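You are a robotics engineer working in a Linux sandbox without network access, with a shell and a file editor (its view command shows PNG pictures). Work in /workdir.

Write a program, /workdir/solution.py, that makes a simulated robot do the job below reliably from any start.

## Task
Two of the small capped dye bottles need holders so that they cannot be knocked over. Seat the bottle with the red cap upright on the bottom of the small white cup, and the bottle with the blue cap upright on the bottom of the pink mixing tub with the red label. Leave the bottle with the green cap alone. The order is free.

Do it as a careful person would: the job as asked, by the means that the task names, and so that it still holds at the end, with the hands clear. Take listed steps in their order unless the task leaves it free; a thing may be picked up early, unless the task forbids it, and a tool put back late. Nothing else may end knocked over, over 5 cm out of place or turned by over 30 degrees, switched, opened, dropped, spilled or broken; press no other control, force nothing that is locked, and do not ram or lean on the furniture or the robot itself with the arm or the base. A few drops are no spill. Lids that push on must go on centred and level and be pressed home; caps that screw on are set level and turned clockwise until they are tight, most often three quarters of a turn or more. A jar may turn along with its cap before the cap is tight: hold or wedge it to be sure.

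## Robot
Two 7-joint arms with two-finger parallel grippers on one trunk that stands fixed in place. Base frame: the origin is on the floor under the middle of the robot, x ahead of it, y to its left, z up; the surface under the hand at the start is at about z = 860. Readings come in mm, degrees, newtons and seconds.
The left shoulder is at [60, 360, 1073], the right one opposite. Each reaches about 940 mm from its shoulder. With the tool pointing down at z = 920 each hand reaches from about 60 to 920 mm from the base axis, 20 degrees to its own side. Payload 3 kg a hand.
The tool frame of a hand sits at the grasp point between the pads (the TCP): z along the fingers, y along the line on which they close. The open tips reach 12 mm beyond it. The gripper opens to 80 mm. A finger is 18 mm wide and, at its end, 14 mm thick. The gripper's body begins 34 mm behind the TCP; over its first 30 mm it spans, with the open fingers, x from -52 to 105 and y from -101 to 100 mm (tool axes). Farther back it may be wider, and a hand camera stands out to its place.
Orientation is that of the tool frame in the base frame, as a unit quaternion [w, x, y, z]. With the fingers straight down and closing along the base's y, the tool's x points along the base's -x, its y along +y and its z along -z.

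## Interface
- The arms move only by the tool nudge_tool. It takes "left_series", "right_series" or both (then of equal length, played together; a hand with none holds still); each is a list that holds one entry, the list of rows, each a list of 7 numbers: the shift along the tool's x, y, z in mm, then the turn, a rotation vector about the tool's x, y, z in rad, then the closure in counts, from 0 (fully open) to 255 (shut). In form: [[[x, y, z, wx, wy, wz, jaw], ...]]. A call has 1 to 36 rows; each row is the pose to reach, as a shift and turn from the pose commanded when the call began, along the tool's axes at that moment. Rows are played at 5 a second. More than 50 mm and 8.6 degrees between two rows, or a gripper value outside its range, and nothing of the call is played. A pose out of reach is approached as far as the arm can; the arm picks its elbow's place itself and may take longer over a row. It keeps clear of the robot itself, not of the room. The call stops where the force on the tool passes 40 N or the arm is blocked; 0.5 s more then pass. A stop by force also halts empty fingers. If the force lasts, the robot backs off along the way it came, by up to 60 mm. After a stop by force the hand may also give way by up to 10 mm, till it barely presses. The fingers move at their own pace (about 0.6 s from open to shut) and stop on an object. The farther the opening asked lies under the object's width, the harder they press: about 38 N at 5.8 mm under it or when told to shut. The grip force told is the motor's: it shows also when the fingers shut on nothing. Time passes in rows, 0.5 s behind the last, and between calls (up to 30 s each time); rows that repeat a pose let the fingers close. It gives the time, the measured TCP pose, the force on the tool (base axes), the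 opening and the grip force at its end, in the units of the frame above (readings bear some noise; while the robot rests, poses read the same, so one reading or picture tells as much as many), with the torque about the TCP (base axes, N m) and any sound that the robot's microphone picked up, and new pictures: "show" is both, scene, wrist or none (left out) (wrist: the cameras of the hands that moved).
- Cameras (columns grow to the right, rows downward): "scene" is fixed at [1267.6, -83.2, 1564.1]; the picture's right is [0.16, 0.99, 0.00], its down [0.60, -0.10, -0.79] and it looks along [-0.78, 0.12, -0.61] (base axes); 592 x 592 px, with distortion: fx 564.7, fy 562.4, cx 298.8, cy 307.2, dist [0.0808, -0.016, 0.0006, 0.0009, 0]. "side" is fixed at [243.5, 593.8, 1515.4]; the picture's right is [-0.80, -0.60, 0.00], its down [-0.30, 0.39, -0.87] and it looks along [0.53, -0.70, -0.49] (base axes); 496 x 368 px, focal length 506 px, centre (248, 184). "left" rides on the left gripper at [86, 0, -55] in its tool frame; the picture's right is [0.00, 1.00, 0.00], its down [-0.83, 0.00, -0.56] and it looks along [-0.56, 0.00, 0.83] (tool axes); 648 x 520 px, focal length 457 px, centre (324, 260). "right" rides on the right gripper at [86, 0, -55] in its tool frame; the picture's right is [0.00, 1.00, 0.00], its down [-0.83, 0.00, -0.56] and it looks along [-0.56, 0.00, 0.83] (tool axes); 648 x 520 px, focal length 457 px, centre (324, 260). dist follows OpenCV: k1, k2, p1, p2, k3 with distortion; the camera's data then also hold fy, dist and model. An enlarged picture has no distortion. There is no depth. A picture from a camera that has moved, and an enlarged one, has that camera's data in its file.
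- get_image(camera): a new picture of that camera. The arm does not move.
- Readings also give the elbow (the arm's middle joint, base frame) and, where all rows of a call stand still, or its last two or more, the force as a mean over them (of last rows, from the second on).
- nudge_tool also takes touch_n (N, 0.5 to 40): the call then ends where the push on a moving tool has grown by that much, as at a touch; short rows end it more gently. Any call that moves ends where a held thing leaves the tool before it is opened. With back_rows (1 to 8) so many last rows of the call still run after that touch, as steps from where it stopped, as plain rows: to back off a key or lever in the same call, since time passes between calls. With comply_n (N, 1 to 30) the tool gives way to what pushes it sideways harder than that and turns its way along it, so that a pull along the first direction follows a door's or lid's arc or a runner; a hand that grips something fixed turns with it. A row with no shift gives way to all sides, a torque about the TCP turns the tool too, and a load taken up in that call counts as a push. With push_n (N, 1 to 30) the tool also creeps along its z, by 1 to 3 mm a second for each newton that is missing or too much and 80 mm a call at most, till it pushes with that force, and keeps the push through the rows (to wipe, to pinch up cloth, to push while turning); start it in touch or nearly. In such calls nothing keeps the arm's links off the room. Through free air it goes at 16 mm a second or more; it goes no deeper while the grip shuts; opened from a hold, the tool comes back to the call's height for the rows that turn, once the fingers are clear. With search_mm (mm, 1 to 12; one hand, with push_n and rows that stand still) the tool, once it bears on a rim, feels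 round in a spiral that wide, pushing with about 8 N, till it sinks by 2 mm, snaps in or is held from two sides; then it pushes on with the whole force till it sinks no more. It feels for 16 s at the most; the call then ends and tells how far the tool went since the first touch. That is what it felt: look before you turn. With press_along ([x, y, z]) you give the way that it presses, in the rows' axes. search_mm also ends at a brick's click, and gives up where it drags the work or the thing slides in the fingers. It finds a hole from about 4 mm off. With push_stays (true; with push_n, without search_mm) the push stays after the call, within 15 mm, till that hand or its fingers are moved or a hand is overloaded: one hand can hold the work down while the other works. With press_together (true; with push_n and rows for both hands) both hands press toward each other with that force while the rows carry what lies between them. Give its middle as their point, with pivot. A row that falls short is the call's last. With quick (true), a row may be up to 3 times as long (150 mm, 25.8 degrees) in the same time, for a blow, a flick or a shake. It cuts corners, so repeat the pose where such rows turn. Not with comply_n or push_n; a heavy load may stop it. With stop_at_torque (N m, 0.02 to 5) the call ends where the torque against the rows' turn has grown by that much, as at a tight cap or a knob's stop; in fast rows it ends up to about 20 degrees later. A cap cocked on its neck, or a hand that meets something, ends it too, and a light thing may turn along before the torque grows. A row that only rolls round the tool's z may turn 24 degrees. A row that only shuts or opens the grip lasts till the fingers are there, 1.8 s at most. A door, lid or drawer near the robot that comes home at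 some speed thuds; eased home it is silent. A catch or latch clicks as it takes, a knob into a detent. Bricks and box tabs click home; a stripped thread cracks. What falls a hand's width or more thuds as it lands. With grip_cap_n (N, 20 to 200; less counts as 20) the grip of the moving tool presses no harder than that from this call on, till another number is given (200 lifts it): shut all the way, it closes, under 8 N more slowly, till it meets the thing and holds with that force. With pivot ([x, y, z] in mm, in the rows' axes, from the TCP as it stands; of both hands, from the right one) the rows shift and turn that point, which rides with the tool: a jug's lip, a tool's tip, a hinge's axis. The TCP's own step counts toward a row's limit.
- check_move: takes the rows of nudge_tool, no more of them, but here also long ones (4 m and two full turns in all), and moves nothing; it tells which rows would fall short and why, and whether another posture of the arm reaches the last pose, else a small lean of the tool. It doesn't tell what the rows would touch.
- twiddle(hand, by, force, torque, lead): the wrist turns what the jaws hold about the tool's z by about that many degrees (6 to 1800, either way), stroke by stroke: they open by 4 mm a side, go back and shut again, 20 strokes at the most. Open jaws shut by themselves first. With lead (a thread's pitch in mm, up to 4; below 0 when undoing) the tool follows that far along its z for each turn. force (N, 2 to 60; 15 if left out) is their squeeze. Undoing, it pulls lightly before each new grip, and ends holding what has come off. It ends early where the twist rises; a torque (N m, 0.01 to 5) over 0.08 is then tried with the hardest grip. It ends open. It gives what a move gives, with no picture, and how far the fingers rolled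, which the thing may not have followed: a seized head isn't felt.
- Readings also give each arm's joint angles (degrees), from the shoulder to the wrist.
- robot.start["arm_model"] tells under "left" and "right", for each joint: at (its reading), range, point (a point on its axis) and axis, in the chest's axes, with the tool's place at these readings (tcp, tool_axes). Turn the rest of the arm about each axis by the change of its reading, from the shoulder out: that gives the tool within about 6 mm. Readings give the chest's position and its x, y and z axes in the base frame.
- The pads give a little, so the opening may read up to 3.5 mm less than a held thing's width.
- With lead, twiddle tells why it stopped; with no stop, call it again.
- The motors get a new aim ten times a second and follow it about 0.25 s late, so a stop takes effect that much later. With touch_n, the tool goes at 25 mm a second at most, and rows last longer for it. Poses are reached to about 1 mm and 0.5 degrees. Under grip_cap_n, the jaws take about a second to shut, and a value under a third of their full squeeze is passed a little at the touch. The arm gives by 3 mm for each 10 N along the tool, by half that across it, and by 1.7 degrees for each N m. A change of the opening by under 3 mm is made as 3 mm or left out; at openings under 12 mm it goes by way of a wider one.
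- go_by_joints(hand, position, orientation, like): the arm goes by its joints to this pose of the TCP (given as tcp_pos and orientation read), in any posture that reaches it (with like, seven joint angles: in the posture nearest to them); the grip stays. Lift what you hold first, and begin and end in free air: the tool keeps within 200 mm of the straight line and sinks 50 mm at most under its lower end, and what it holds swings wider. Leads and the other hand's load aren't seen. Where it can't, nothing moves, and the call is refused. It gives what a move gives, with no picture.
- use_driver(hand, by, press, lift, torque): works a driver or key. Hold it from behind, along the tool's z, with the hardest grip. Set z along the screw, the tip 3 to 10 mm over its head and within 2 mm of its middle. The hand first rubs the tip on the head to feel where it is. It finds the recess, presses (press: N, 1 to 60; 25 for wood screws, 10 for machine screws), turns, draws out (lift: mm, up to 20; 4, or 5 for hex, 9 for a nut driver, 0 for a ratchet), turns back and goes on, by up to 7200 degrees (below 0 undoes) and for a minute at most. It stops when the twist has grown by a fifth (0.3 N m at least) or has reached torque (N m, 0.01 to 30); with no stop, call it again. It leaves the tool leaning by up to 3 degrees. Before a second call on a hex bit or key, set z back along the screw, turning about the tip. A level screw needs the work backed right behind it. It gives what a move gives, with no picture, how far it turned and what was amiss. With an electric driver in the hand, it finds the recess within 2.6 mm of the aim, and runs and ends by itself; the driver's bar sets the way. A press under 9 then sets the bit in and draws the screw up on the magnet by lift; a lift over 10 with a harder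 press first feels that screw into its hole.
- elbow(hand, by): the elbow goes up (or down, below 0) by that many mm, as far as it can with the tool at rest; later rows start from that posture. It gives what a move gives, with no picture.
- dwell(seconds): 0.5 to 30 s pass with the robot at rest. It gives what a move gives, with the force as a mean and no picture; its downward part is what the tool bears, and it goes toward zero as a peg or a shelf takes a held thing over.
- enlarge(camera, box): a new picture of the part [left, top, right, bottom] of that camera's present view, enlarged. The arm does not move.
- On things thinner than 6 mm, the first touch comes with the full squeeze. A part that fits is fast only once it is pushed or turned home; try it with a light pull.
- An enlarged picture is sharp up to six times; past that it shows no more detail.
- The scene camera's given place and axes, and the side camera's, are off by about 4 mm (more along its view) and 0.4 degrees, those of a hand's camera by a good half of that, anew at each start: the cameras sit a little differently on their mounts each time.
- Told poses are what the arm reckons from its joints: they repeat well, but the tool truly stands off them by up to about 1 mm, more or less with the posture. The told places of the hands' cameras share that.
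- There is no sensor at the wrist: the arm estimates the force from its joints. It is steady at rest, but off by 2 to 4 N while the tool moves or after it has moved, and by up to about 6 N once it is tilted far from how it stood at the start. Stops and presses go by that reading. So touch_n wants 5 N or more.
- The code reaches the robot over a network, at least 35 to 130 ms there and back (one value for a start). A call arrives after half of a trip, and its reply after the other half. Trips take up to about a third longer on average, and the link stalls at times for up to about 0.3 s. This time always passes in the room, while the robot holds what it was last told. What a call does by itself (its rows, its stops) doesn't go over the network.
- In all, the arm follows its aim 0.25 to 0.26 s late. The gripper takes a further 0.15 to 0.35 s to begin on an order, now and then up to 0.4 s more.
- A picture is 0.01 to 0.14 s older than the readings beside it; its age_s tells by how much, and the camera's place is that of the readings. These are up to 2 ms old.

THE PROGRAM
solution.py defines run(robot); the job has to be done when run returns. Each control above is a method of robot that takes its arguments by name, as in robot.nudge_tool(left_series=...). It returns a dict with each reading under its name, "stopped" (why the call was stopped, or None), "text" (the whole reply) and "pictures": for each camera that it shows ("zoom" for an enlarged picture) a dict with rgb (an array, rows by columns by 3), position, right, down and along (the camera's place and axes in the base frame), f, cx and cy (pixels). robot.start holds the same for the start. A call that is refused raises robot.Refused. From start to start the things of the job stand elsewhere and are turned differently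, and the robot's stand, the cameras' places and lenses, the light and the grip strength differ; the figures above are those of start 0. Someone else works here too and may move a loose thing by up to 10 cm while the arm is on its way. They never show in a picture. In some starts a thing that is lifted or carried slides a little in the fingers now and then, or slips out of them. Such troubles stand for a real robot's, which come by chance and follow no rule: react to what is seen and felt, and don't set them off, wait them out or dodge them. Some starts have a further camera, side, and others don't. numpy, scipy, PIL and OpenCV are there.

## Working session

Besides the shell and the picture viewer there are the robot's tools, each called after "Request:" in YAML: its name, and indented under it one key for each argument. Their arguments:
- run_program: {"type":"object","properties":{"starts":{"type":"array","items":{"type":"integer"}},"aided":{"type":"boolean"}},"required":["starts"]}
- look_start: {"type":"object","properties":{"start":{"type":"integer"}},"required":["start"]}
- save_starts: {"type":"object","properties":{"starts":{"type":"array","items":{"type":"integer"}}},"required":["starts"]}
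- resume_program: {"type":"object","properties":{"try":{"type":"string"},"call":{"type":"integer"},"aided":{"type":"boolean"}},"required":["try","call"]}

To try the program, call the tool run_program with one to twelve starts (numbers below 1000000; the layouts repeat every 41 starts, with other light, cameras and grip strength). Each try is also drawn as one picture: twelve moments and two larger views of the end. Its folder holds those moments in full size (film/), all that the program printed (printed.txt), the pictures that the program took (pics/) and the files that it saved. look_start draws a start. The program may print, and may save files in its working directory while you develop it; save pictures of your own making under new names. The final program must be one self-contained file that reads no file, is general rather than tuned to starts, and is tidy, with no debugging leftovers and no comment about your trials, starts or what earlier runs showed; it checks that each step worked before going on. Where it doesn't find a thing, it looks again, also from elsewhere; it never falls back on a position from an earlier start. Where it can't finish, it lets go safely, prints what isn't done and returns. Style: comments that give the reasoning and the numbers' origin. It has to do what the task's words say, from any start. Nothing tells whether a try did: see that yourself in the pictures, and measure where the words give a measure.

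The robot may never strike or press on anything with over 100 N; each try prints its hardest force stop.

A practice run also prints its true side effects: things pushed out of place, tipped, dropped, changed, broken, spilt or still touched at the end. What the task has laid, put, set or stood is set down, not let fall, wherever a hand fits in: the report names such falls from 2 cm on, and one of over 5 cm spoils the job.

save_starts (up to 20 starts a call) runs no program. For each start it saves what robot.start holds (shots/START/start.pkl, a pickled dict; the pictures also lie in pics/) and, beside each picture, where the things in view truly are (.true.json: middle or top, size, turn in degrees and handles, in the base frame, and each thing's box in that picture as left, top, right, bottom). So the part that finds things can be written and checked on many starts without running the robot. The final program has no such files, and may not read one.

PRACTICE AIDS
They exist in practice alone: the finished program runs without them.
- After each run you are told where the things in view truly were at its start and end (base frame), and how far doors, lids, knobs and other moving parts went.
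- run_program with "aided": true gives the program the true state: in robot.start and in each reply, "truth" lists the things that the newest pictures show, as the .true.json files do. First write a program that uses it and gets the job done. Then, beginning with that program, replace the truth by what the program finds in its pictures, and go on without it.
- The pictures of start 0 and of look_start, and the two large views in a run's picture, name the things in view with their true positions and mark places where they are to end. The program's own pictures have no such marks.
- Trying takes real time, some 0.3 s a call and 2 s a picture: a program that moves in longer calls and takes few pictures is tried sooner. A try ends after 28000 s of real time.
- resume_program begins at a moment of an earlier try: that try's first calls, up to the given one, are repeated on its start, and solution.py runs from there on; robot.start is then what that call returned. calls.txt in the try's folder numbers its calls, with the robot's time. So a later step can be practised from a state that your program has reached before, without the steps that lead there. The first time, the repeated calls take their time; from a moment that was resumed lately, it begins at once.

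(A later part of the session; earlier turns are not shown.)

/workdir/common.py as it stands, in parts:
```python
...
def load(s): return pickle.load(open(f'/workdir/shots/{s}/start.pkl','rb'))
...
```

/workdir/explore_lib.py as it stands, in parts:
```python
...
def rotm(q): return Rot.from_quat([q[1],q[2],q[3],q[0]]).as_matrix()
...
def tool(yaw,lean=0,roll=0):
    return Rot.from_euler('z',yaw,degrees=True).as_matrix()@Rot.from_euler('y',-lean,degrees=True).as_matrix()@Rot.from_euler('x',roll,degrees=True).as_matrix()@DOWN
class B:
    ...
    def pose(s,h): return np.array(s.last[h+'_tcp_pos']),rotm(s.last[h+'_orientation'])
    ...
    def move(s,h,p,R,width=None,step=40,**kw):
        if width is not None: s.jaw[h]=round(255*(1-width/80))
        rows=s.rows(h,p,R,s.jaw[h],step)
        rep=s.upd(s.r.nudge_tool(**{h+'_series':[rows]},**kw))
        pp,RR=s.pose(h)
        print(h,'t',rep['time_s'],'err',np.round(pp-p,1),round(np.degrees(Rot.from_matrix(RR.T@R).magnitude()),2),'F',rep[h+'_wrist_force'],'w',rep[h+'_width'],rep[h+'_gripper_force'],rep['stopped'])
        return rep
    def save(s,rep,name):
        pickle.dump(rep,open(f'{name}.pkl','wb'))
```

View /workdir/runs/003_start0/film.png

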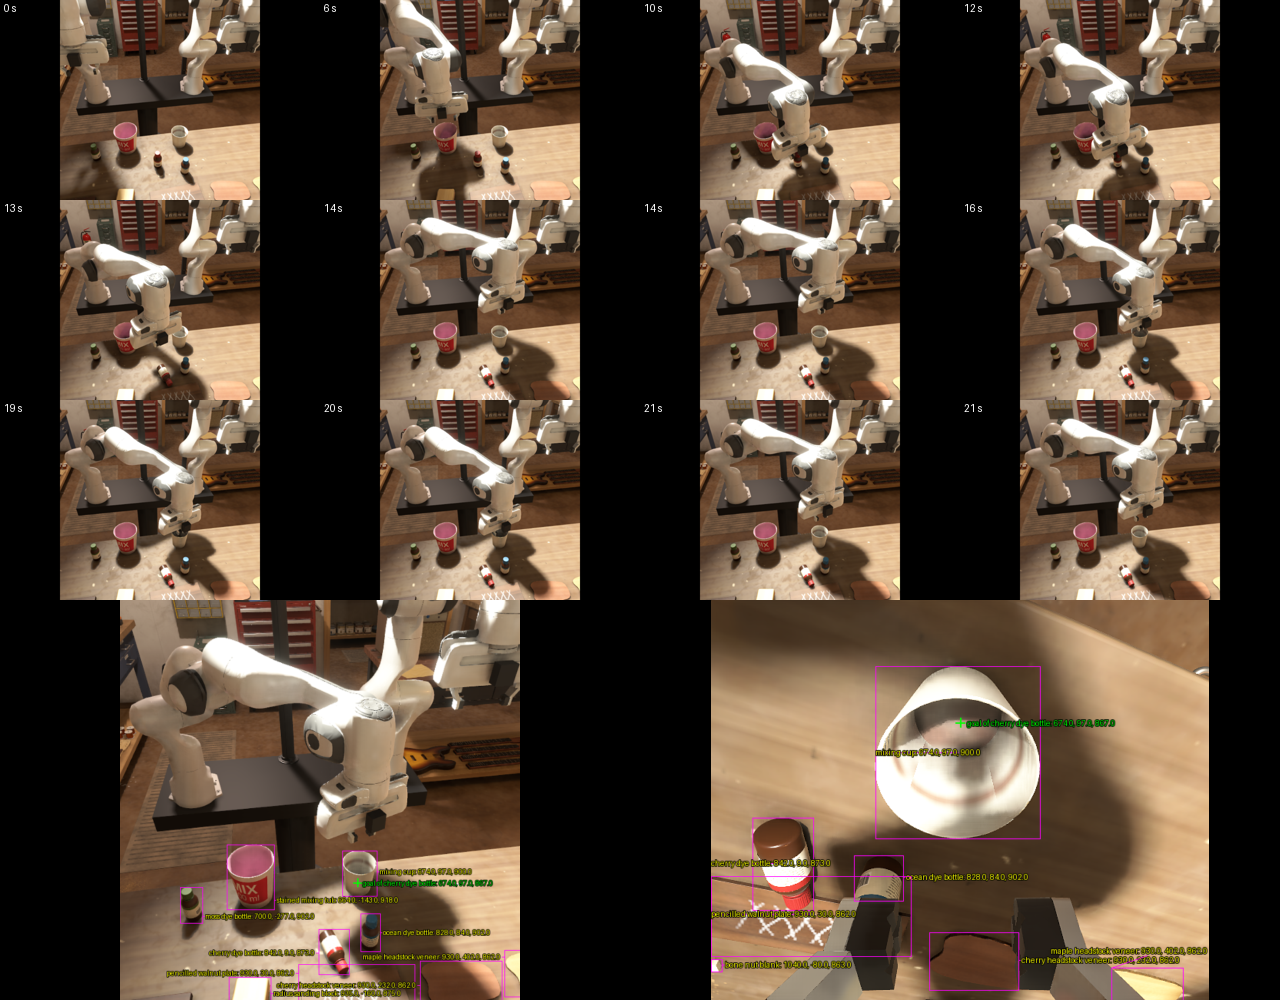

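```bash
cd /workdir; cat > grid.py <<'E'
import sys, cv2, numpy as np
out=sys.argv[1]; cols=int(sys.argv[2]); sc=float(sys.argv[3]); fs=sys.argv[4:]
ims=[cv2.imread(f) for f in fs]
h=max(i.shape[0] for i in ims); w=max(i.shape[1] for i in ims)
rows=-(-len(ims)//cols)
M=np.zeros((rows*h,cols*w,3),np.uint8)
for k,(i,f) in enumerate(zip(ims,fs)):
    i=i.copy(); cv2.putText(i,f.split('/')[-1][:-4],(8,24),0,.8,(255,255,0),2)
    M[k//cols*h:k//cols*h+i.shape[0],k%cols*w:k%cols*w+i.shape[1]]=i
cv2.imwrite(out,cv2.resize(M,None,fx=sc,fy=sc,interpolation=cv2.INTER_AREA))
E
P=runs/003_start0/pics; python3 grid.py view/g.png 3 0.9 $P/085_right.png $P/086_right.png $P/087_right.png $P/088_right.png $P/089_right.png $P/090_right.png; cat runs/003_start0/calls.txt | tail -12 | cut -c1-250
```

```text
84 3.8 s check_move
85 5.5 s nudge_tool
86 6.7 s nudge_tool
87 8.8 s nudge_tool
88 10.3 s nudge_tool
89 11.6 s nudge_tool
90 12.7 s nudge_tool
91 14.4 s nudge_tool
92 15.7 s nudge_tool
93 18.7 s nudge_tool
94 19.9 s nudge_tool
95 21.1 s nudge_tool
```

View /workdir/view/g.png

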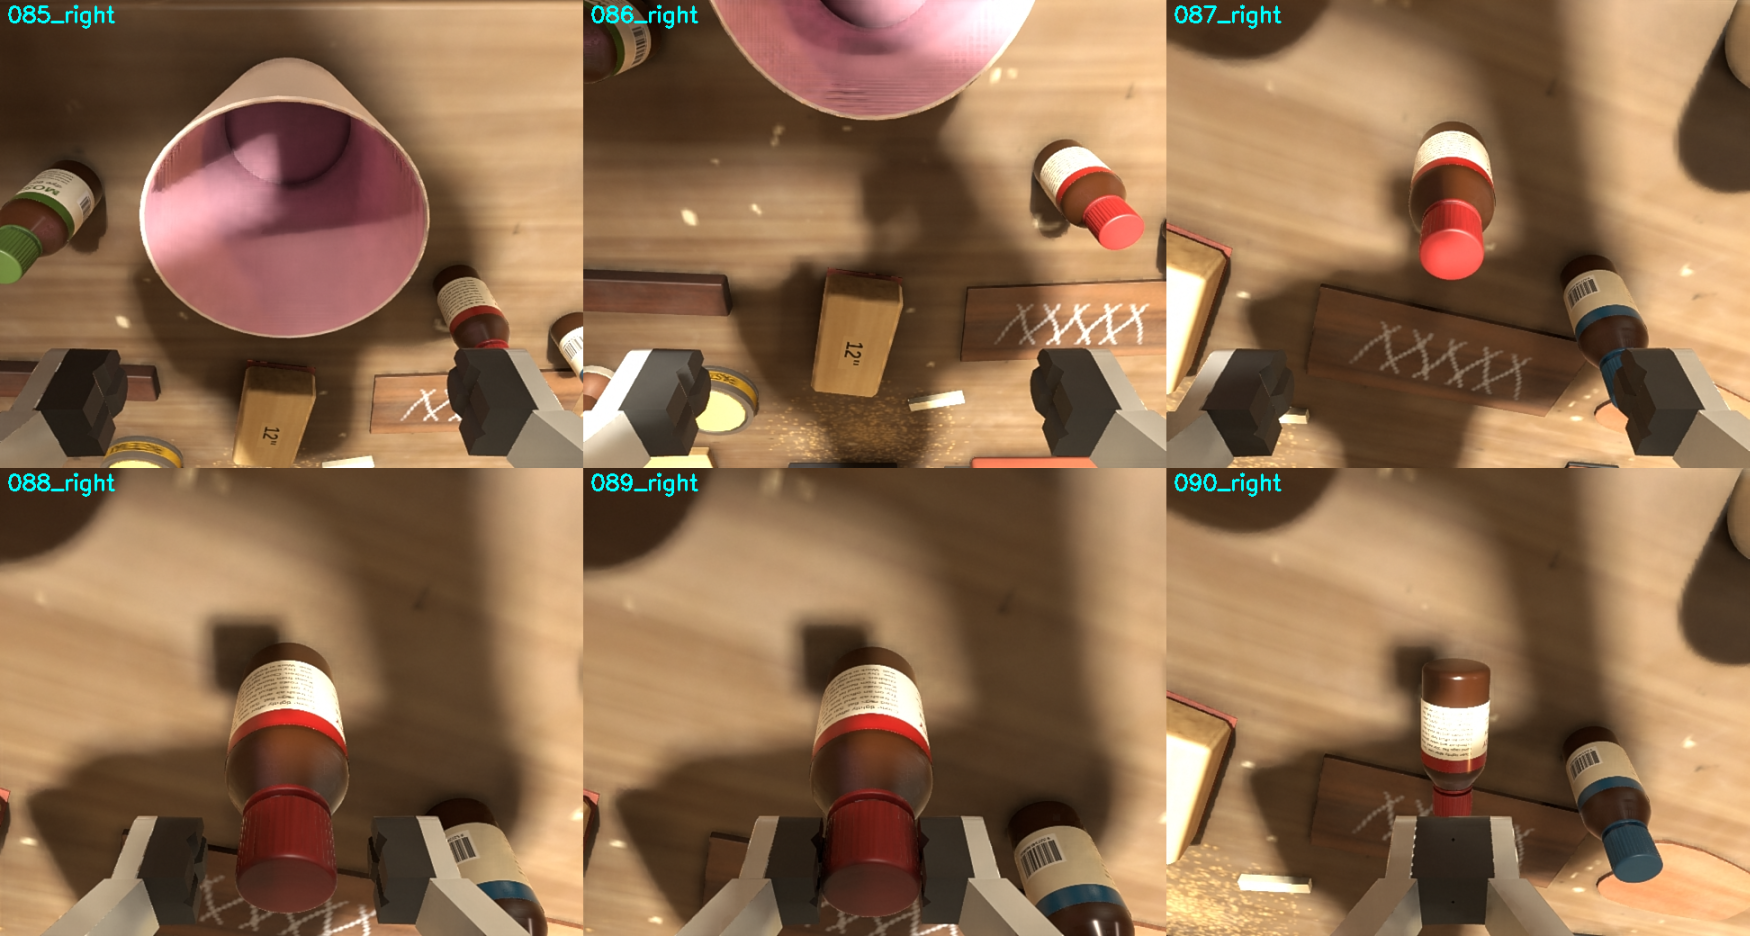

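```bash
cd /workdir; cat explore_lib.py > solution.py; cat >> solution.py <<'E'
def proj(c,P):
    d=np.array(P)-c['position']; z=d@c['along']
    return np.array([c['cx']+c['f']*(d@c['right'])/z,c['cy']+c['f']*(d@c['down'])/z])
def run(robot):
    b=B(robot)
    T=b.T
    red=np.array(T['red']['centre']); tub=np.array(T['tub']['centre']); cup=np.array(T['cup']['centre'])
    sc=robot.start['pictures']['scene']
    def zoom(name,P,half,cam='scene'):
        u=proj(robot.start['pictures'][cam],P)
        rep=robot.enlarge(camera=cam,box=[int(u[0]-half),int(u[1]-half),int(u[0]+half),int(u[1]+half)]); b.save({**b.last,'pictures':rep['pictures']},name)
    for n in ('red','cup','tub'): zoom('z_'+n,T[n]['centre'],50)
    P=np.array([640,-100,1200.])
    v=sc['position']-P; v/=np.linalg.norm(v)
    # tool x toward the camera
    z=np.array([0,0,-1.]); z-=v*(z@v); z/=np.linalg.norm(z)
    x=-v; R=np.c_[x,np.cross(z,x),z]
    b.move('right',P,R,width=24); zoom('z_front',P-50*z,100)
    y=v; R=np.c_[np.cross(y,z),y,z]
    b.move('right',P,R); zoom('z_side',P-50*z,100)
    b.move('right',[red[0]-20,red[1],1050],tool(20,10),width=44)
    b.move('right',[red[0],red[1],1000],tool(20,10),width=44)
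    b.move('right',[red[0],red[1],939],tool(20,10),step=20)
    b.move('right',[red[0],red[1],939],tool(20,10),width=0)
    for z in (950,970,990,1010,1030):
        rep=b.move('right',[red[0],red[1],z],tool(20,10),step=10,show='wrist'); print(b.T['red'])
    rep=b.move('right',[cup[0],cup[1],1030],tool(20,10),step=15,show='wrist'); print(b.T['red'])
    rep=b.move('right',[cup[0],cup[1],960],tool(20,10),step=15,show='wrist'); print(b.T['red'])
    rep=b.move('right',[cup[0],cup[1],936],tool(20,10),step=2,touch_n=5,show='wrist'); print(b.T['red'],rep['right_tcp_pos'])
    p,R=b.pose('right')
    rep=b.move('right',p,R,width=32,show='wrist'); print(b.T['red'])
    rep=b.move('right',p+[0,0,90],R,show='wrist');print(b.T['red'])
E
```

```text
(no output)
```

Request:
run_program:
  starts: [0]
  aided: true

```text
start 0: the program ran to its end; ended at 30 s after 21 calls; force stops 0; side effects: none; picture: runs/004_start0/film.png
truly, at the start (base frame, mm): cherry dye bottle middle [781.0, -20.0, 902.0], turned -161.0 degrees; mixing cup middle [674.0, 97.0, 900.0], turned -166.0 degrees; ocean dye bottle middle [828.0, 84.0, 902.0], turned 89.0 degrees; stained mixing tub middle [664.0, -143.0, 918.0], turned 62.0 degrees; moss dye bottle middle [700.0, -277.0, 902.0], turned -90.0 degrees
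truly, at the end (base frame, mm): cherry dye bottle middle [674.0, 97.0, 906.0], turned -164.0 degrees; mixing cup middle [674.0, 97.0, 900.0], turned -166.0 degrees; ocean dye bottle middle [828.0, 84.0, 902.0], turned 89.0 degrees; stained mixing tub middle [664.0, -143.0, 918.0], turned 62.0 degrees; pencilled walnut plate middle [930.0, 30.0, 862.0], turned -87.0 degrees; frets drawer middle [786.0, -20.0, 740.0], slid to 0.0 (shut 0.0, open 320.0); cherry headstock veneer middle [930.0, 232.0, 862.0], turned -94.0 degrees; moss dye bottle middle [700.0, -277.0, 902.0], turned -90.0 degrees; radius sanding block middle [935.0, -160.0, 875.0], turned -10.0 degrees; rubber stamp middle [1040.0, 210.0, 894.0], turned -80.0 degrees; bridges drawer middle [786.0, -20.0, 635.0], slid to 0.0 (shut 0.0, open 320.0); maple headstock veneer middle [930.0, 402.0, 862.0], turned -85.0 degrees; bone nut blank middle [1040.0, -80.0, 863.0], turned -75.0 degrees
truly, parts that move: frets drawer slides from 0 (shut) to 320 (open) mm: 0 at the start, 0 to 0 on the way, 0 at the end; bridges drawer slides from 0 (shut) to 320 (open) mm: 0 at the start, 0 to 0 on the way, 0 at the end; branding press die slides from 0 (shut) to 22 (open) mm: 0 at the start, 0 to 0 on the way, 0 at the end; branding press sliding table slides from 0 (shut) to 140 (open) mm: 0 at the start, 0 to 0 on the way, 0 at the end; nuts drawer slides from 0 (shut) to 320 (open) mm: 0 at the start, 0 to 0 on the way, 0 at the end
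2 F [0.2, -0.7, 1.0] w 44.4 0.1 None
right t 14.4 err [-0.3  0.   0.7] 0.24 F [0.2, 0.0, 0.8] w 23.0 38.4 None
right t 15.3 err [-0.2  0.   0.9] 0.34 F [-0.4, -0.7, -0.2] w 23.0 38.1 None
{'name': 'cherry dye bottle', 'centre': [781.0, -20.0, 914.0], 'size': [35.0, 35.0, 85.0], 'yaw': -161.0, 'tilt': 0, 'foot_top_z': [871.0, 956.0]}
right t 16.3 err [ 0.8 -0.5 -0.6] 0.24 F [0.3, 0.8, -0.6] w 23.0 37.9 None
{'name': 'cherry dye bottle', 'centre': [782.0, -20.0, 932.0], 'size': [35.0, 35.0, 85.0], 'yaw': -161.0, 'tilt': 0, 'foot_top_z': [890.0, 975.0]}
right t 17.5 err [-1.1  0.3  0. ] 0.24 F [-0.6, 2.1, -0.6] w 23.0 38.4 None
{'name': 'cherry dye bottle', 'centre': [780.0, -19.0, 953.0], 'size': [35.0, 35.0, 85.0], 'yaw': -161.0, 'tilt': 0, 'foot_top_z': [910.0, 996.0]}
right t 18.9 err [ 0.2  0.6 -0.1] 0.53 F [1.5, 1.2, 0.7] w 22.8 37.8 None
{'name': 'cherry dye bottle', 'centre': [782.0, -19.0, 972.0], 'size': [35.0, 35.0, 85.0], 'yaw': -164.0, 'tilt': 1, 'foot_top_z': [930.0, 1015.0]}
right t 20.1 err [ 0.4 -0.8  0.1] 0.35 F [0.5, 1.5, -0.7] w 22.7 37.9 None
{'name': 'cherry dye bottle', 'centre': [782.0, -20.0, 993.0], 'size': [35.0, 35.0, 85.0], 'yaw': -164.0, 'tilt': 0, 'foot_top_z': [950.0, 1035.0]}
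right t 22.8 err [0.3 0.3 0.1] 0.28 F [0.9, -0.1, -0.3] w 22.7 37.8 None
{'name': 'cherry dye bottle', 'centre': [674.0, 98.0, 992.0], 'size': [35.0, 35.0, 85.0], 'yaw': -164.0, 'tilt': 1, 'foot_top_z': [950.0, 1035.0]}
right t 24.5 err [-0.1  0.1 -0.8] 0.58 F [1.3, -0.5, -0.7] w 22.7 38.3 None
{'name': 'cherry dye bottle', 'centre': [674.0, 98.0, 922.0], 'size': [35.0, 35.0, 85.0], 'yaw': -164.0, 'tilt': 0, 'foot_top_z': [879.0, 964.0]}
right t 27.2 err [0.3 0.1 8.1] 0.4 F [0.9, -0.4, 1.9] w 22.7 37.6 stopped in row 11 (right hand): the force on the tool changed by as much as was asked; the commanded pose now lies on the row's line, as far along as the tool got
{'name': 'cherry dye bottle', 'centre': [674.0, 98.0, 906.0], 'size': [35.0, 35.0, 85.0], 'yaw': -164.0, 'tilt': 0, 'foot_top_z': [864.0, 949.0]} [674.3, 97.1, 944.1]
right t 28.4 err [0.  0.1 0. ] 0.63 F [0.6, -0.2, 1.5] w 31.6 0.0 None
{'name': 'cherry dye bottle', 'centre': [674.0, 97.0, 906.0], 'size': [35.0, 35.0, 85.0], 'yaw': -164.0, 'tilt': 0, 'foot_top_z': [864.0, 949.0]}
right t 29.5 err [-1.7 -0.3  0.1] 0.43 F [0.1, -0.1, 0.5] w 31.6 0.2 None
{'name': 'cherry dye bottle', 'centre': [674.0, 97.0, 906.0], 'size': [35.0, 35.0, 85.0], 'yaw': -164.0, 'tilt': 0, 'foot_top_z': [864.0, 949.0]}
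```

```bash
cd /workdir; cat > zview.py <<'E'
import pickle, cv2, numpy as np
from explore_lib import rotm
D='runs/004_start0/'
def proj(c,P):
    d=np.array(P)-c['position']; z=d@c['along']
    return np.stack([c['cx']+c['f']*(d@c['right'])/z,c['cy']+c['f']*(d@c['down'])/z],-1)
ims=[]
for n in ('z_front','z_side'):
    r=pickle.load(open(D+n+'.pkl','rb')); c=r['pictures']['zoom']; im=c['rgb'].copy()
    print({k:(v.shape if k=='rgb' else v) for k,v in c.items()})
    p=np.array(r['right_tcp_pos']); R=rotm(r['right_orientation'])
    S=900/im.shape[0]; im=cv2.resize(im,None,fx=S,fy=S,interpolation=cv2.INTER_CUBIC)
    ax=1 if n=='z_front' else 0
    for a in range(-120,121,10):
        for z in range(-160,21,10):
            v=np.zeros(3); v[ax]=a; v[2]=z
            u=(proj(c,p+R@v)+.5)*S
            cv2.circle(im,tuple(np.round(u).astype(int)),2 if a%50==0 and z%50==0 else 1,(0,255,0) if a or z else (255,0,0),-1)
    ims.append(im)
cv2.imwrite('view/g.png',np.hstack(ims)[...,::-1])
ims=[]
for n in ('z_red','z_cup','z_tub'):
    r=pickle.load(open(D+n+'.pkl','rb')); c=r['pictures']['zoom']; ims.append(c['rgb'])
cv2.imwrite('view/g2.png',np.hstack(ims)[...,::-1])
E
python3 zview.py
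```

```text
{'position': array([1267.6,  -83.2, 1564.1]), 'right': array([0.1572, 0.9876, 0.    ]), 'down': array([ 0.6003, -0.0955, -0.794 ]), 'along': array([-0.7842,  0.1248, -0.6079]), 'f': 1681.7, 'cx': 581.8, 'cy': 619.3, 'age_s': 0.026, 'rgb': (592, 592, 3)}
{'position': array([1267.6,  -83.2, 1564.1]), 'right': array([0.1572, 0.9876, 0.    ]), 'down': array([ 0.6003, -0.0955, -0.794 ]), 'along': array([-0.7842,  0.1248, -0.6079]), 'f': 1681.7, 'cx': 581.8, 'cy': 619.3, 'age_s': 0.028, 'rgb': (592, 592, 3)}
```

View /workdir/view/g.png

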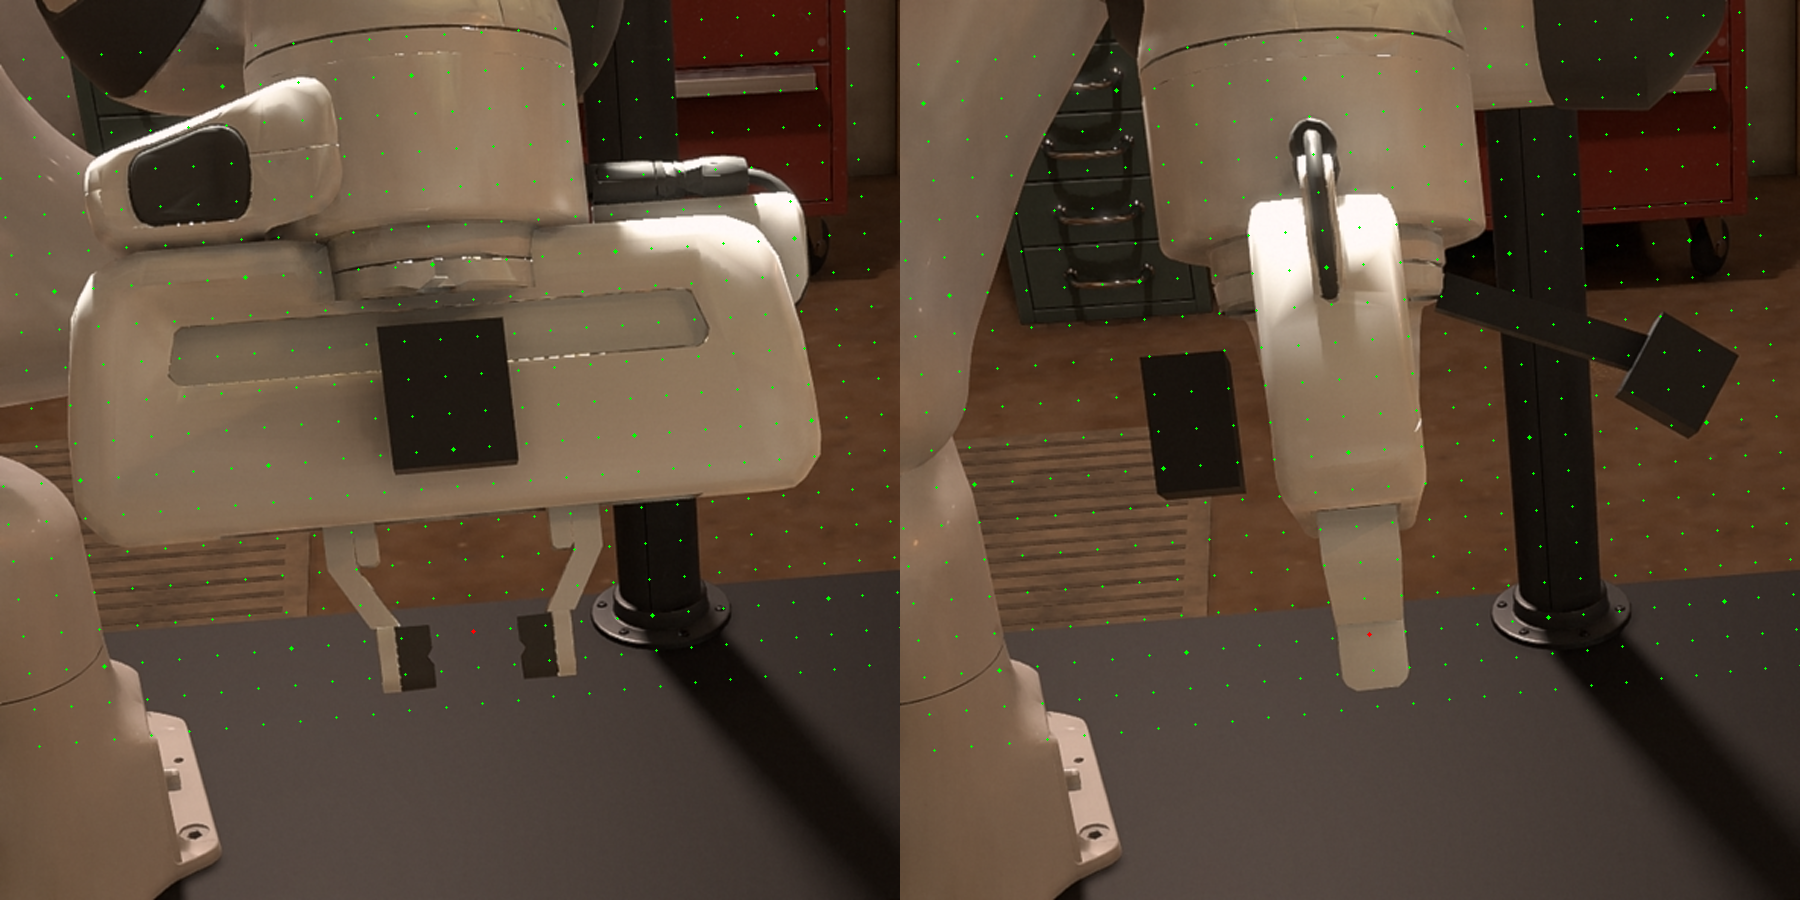

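View /workdir/view/g2.png

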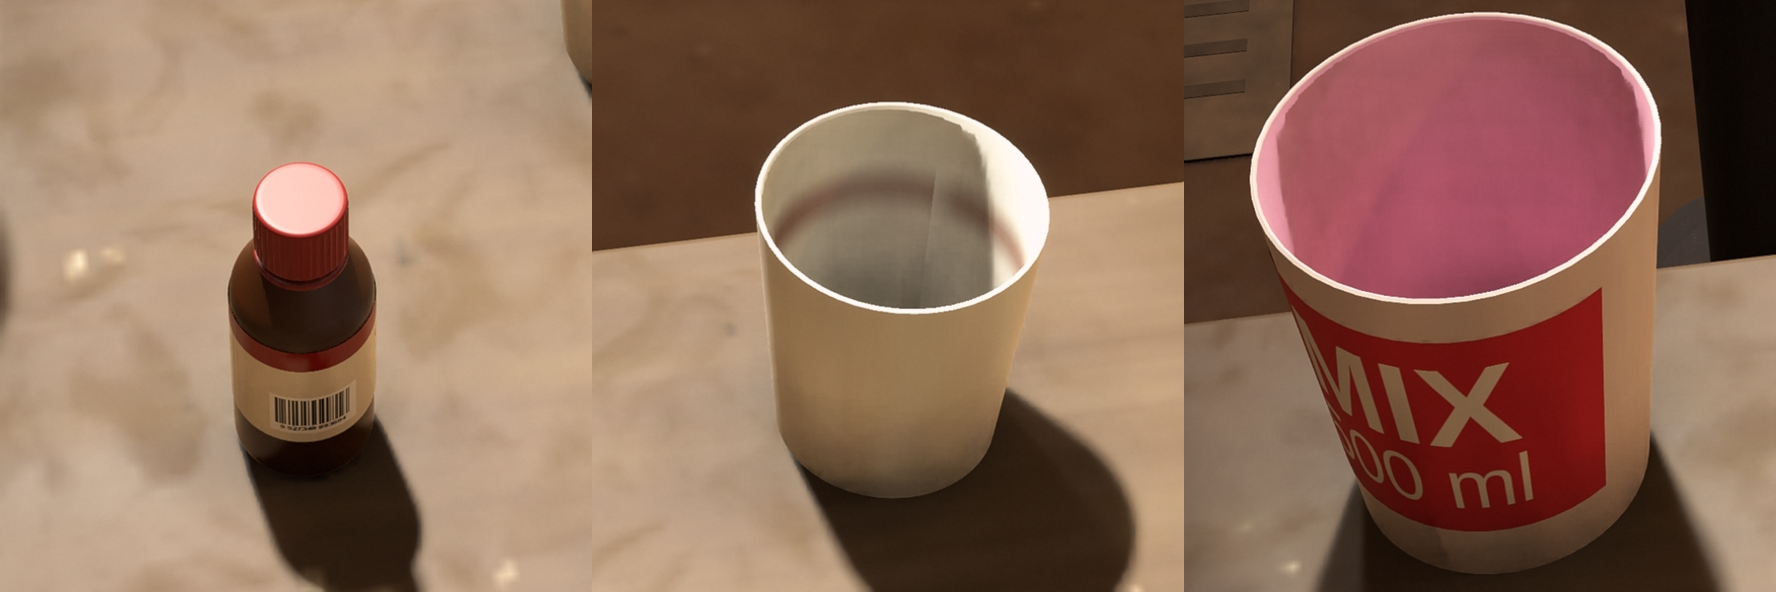

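```bash
cd /workdir; cat > aided1.py <<'E'
import numpy as np, pickle
from scipy.spatial.transform import Rotation as Rot
NM={'cherry dye bottle':'red','ocean dye bottle':'blue','moss dye bottle':'green','mixing cup':'cup','stained mixing tub':'tub'}
BENCH=860.; UP=np.array([0,0,1.])
HOLD={'cup':(37.5,80),'tub':(50,115)}
def rotm(q): return Rot.from_quat([q[1],q[2],q[3],q[0]]).as_matrix()
def tool(yaw,lean):
    c,s,cl,sl=np.cos(np.radians(yaw)),np.sin(np.radians(yaw)),np.cos(np.radians(lean)),np.sin(np.radians(lean))
    return np.array([[-c*cl,-s,c*sl],[-s*cl,c,s*sl],[-sl,0,-cl]])
SH={'left':np.array([60,360,1073.]),'right':np.array([60,-360,1073.])}
def stretch(h,p,R):
    d=SH[h]-(p-207*R[:,2]); a=d@R[:,2]
    return np.hypot(a,np.sqrt(d@d-a*a)-88)
def pull(h,p,R,lim=712):
    u=SH[h]-p; u[2]=0; u/=np.linalg.norm(u); p=p.copy()
    for _ in range(8):
        e=stretch(h,p,R)-lim
        if e<.05: break
        p+=u*e
    return p
def outline(w):
    P=[(x,s*(w/2+t),z) for s in(-1,1) for x in(-9,0,9) for t,z in((0,12),(14,12),(14,-4),(26,-24))]
    P+=[(x,y,z) for x,z in((-16,-34),(16,-34),(-20,-42),(20,-42),(-25,-75),(25,-75)) for y in np.linspace(-101,101,21)]
    P+=[(x,y,z) for x,z in((-52,-42),(-31,-42),(-52,-82),(50,-72),(74,-58),(93,-46),(107,-67)) for y in(-21,0,21)]
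    return np.array(P,float)
def gap(P,things):
    g=99.
    for n,xy in things.items():
        r,hh=HOLD.get(n,(17.5,85))
        g=min(g,np.hypot(np.maximum(np.linalg.norm(P[:,:2]-xy,axis=1)-r,0),np.maximum(P[:,2]-BENCH-hh,0)).min())
    return g
def column(h,p,R,top):
    return [pull(h,np.r_[p[:2],z],R) for z in np.linspace(p[2],top,8)]
def az(h,xy): return np.degrees(np.arctan2(xy[1]-SH[h][1],xy[0]-SH[h][0]))
def tcp_at(xy,z,yaw,lean):
    return np.r_[xy,z]-tool(yaw,0)[:,0]*(-1)*(4*np.sin(np.radians(lean)))
def best_yaw(h,xy,z,lean,things,maxpull):
    best=(-1e9,None)
    ring=np.array([(17.5*np.cos(a),17.5*np.sin(a),BENCH-z) for a in np.arange(12)*np.pi/6])
    for dy in range(-90,91,6):
        yaw=az(h,xy)+dy; R=tool(yaw,lean); p=tcp_at(xy,z,yaw,lean)
        if stretch(h,p,R)>712: continue
        col=column(h,p,R,z+125)
        pl=np.linalg.norm(col[-1][:2]-p[:2])
        if pl>maxpull: continue
        B=np.vstack([outline(44)@R.T,ring])
        g=gap(np.vstack([B+c for c in col]),things)
        if g<5: continue
        sc=min(g,20)-abs(dy)*.05-pl*.1
        if sc>best[0]: best=(sc,yaw)
    return best
def grip_h(holder,lean):
    l=np.radians(lean); room=34*np.cos(l)-16*np.sin(abs(l))
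    return max(77,(HOLD[holder][1]-4+2.5-room) if holder else 0)
class B:
    def __init__(s,robot):
        s.r=robot; s.jaw={'left':0,'right':0}; s.T={}; s.n=0; s.upd(robot.start)
    def upd(s,rep,tag=''):
        s.last=rep
        for t in rep.get('truth',[]):
            if t['name'] in NM:
                n=NM[t['name']]
                if n in s.T and n!=getattr(s,'held',None) and np.linalg.norm(np.subtract(s.T[n]['centre'],t['centre']))>2:
                    print('   MOVED',n,s.T[n]['centre'],'->',t['centre'],'tilt',t['tilt'],'at',tag,rep['time_s'])
                s.T[n]=t
        if rep.get('pictures'):
            s.n+=1; pickle.dump({k:v for k,v in rep.items() if k!='text'}|{'all':dict(s.T),'tag':tag},open(f'r{s.n:03d}.pkl','wb'))
        return rep
    def xy(s,n): return np.array(s.T[n]['centre'][:2])
    def things(s,*but): return {n:s.xy(n) for n in s.T if n not in but}
    def pose(s,h): return np.array(s.last[h+'_tcp_pos']),rotm(s.last[h+'_orientation'])
    def rows(s,h,path,speed,n=None):
        p0,R0=s.pose(h)
        P=np.array([p0]+[p for p,R in path]); Rs=Rot.from_matrix([R0]+[R for p,R in path])
        seg=np.maximum(np.maximum(np.linalg.norm(np.diff(P,axis=0),axis=1)/speed,np.degrees((Rs[:-1].inv()*Rs[1:]).magnitude())/28),1e-3)
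        T=np.r_[0,np.cumsum(seg)]
        n=n or int(np.ceil(T[-1]*5))+2
        v=np.ones(n); v[0]=v[-1]=.33
        if n>3: v[1]=v[-2]=.67
        t=np.minimum(np.cumsum(v)/v.sum()*T[-1],T[-1])
        from scipy.spatial.transform import Slerp
        pp=np.c_[[np.interp(t,T,P[:,k]) for k in range(3)]].T
        w=(Rs[0].inv()*Slerp(T,Rs)(t)).as_rotvec()
        return np.c_[(pp-p0)@R0,w,np.full(n,s.jaw[h])].tolist()
    def go(s,paths,speed=180,tag='',**kw):
        n=max(len(s.rows(h,p,speed)) for h,p in paths.items())
        if n>36: print('LONG',n); n=36
        rep=s.upd(s.r.nudge_tool(**{h+'_series':[s.rows(h,p,speed,n)] for h,p in paths.items()},**kw),tag)
        for h,path in paths.items():
            pp,RR=s.pose(h); o=''
            if getattr(s,'held',None):
                t=s.T[s.held]; o=f"rel {np.round((np.array(t['centre'])-pp)@tool(s.yaw,0),1)} tilt {t['tilt']} yaw {round(t['yaw']-s.yaw)}"
            print(tag,h,'t',rep['time_s'],'z',pp[2],'err',np.round(pp-path[-1][0],1),'Fz',rep[h+'_wrist_force'][2],'w',rep[h+'_width'],o,(rep['stopped'] or '')[:70], 'SHORT' if 'out of reach' in rep['text'] else '',[l for l in rep['text'].split('\n') if 'sound' in l or 'heard' in l] or '')
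        return rep
    def grip(s,h,w,**kw):
        s.jaw[h]=round(255*(1-w/80))
        return s.upd(s.r.nudge_tool(**{h+'_series':[[[0,0,0,0,0,0,s.jaw[h]]]*2]},**kw),'grip')
def plan(b,bottle,holder):
    src=b.xy(bottle); dst=b.xy(holder); best=(-1e9,None)
    for h in SH:
        for lean in range(0,36,2):
            gh=grip_h(holder,lean)
            s1,y1=best_yaw(h,src,BENCH+gh,lean,b.things(bottle),60)
            if y1 is None: continue
            s2,y2=best_yaw(h,dst,BENCH+4+gh,lean,b.things(bottle,holder),15)
            if y2 is None: continue
            sc=s1+s2-.3*lean-1.*(gh-77)
            if sc>best[0]: best=(sc,(h,lean,gh,y1,y2))
    return best[1]
def park(h): return [(np.array([420,500 if h=='left' else -500,1250.]),tool(0,0))]
def run(robot):
    b=B(robot)
    b.go({h:[(np.array([520,280*s,1330.]),tool(0,0))] for h,s in(('left',1),('right',-1))},tag='survey',show='both')
    for bottle,holder in(('red','cup'),('blue','tub')):
      for attempt in range(3):
        if b.T[bottle]['tilt']>10: print('LYING',b.T[bottle]); break
        pl=plan(b,bottle,holder); print('PLAN',bottle,pl)
        if not pl: break
        h,lean,gh,y1,y2=pl; o='left' if h=='right' else 'right'
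        src=b.xy(bottle); R=tool(y1,lean); p=tcp_at(src,BENCH+gh,y1,lean); b.yaw=y1
        b.jaw[h]=round(255*(1-44/80))
        b.go({o:park(o)},tag='park')
        b.go({h:[(pull(h,np.r_[p[:2],1060],R),R),(pull(h,np.r_[p[:2],1005],R),R)]},tag='hover',show='both')
        if np.linalg.norm(b.xy(bottle)-src)>2: continue
        b.go({h:[(c,R) for c in column(h,p,R,1005)[::-1]]},60,tag='down',show='wrist')
        if np.linalg.norm(b.xy(bottle)-src)>2:
            b.go({h:[(c,R) for c in column(h,p,R,1005)]},60,tag='up'); continue
        b.grip(h,0); b.held=bottle
        rep=b.go({h:[(c,R) for c in column(h,p,R,p[2]+130)]},80,tag='lift',show='wrist')
        for k in range(3):
            if rep[h+'_width']<15: break
            dst=b.xy(holder); R=tool(y2,lean); q=tcp_at(dst,BENCH+4+gh,y2,lean); b.yaw=y2
            rep=b.go({h:[(column(h,q,R,p[2]+130)[-1],R)]},110,tag='carry',show='both')
            if np.linalg.norm(b.xy(holder)-dst)<2: break
        if rep[h+'_width']>15:
            rep=b.go({h:[(c,R) for c in column(h,q+12*UP,R,p[2]+130)[::-1]]},60,tag='lower',show='wrist')
        if rep[h+'_width']>15:
            rep=b.go({h:[(q-6*UP,R)]},10,tag='touch',touch_n=5)
            b.grip(h,31); b.held=None
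            b.go({h:[(c,R) for c in column(h,b.pose(h)[0],R,1030)]},60,tag='off',show='wrist')
            print('PLACED',b.T[bottle],b.T[holder]['centre']); break
        b.held=None
        print('LOST'); b.upd(robot.dwell(seconds=2)); b.jaw[h]=0
        b.go({h:[(pull(h,np.r_[b.pose(h)[0][:2],1100],R),R)]},tag='lost',show='both'); print(b.T[bottle])
    b.go({h:[(np.array([520,280*s,1330.]),tool(0,0))] for h,s in(('left',1),('right',-1))},tag='end',show='both')
E
cp aided1.py solution.py
```

```text
(no output)
```

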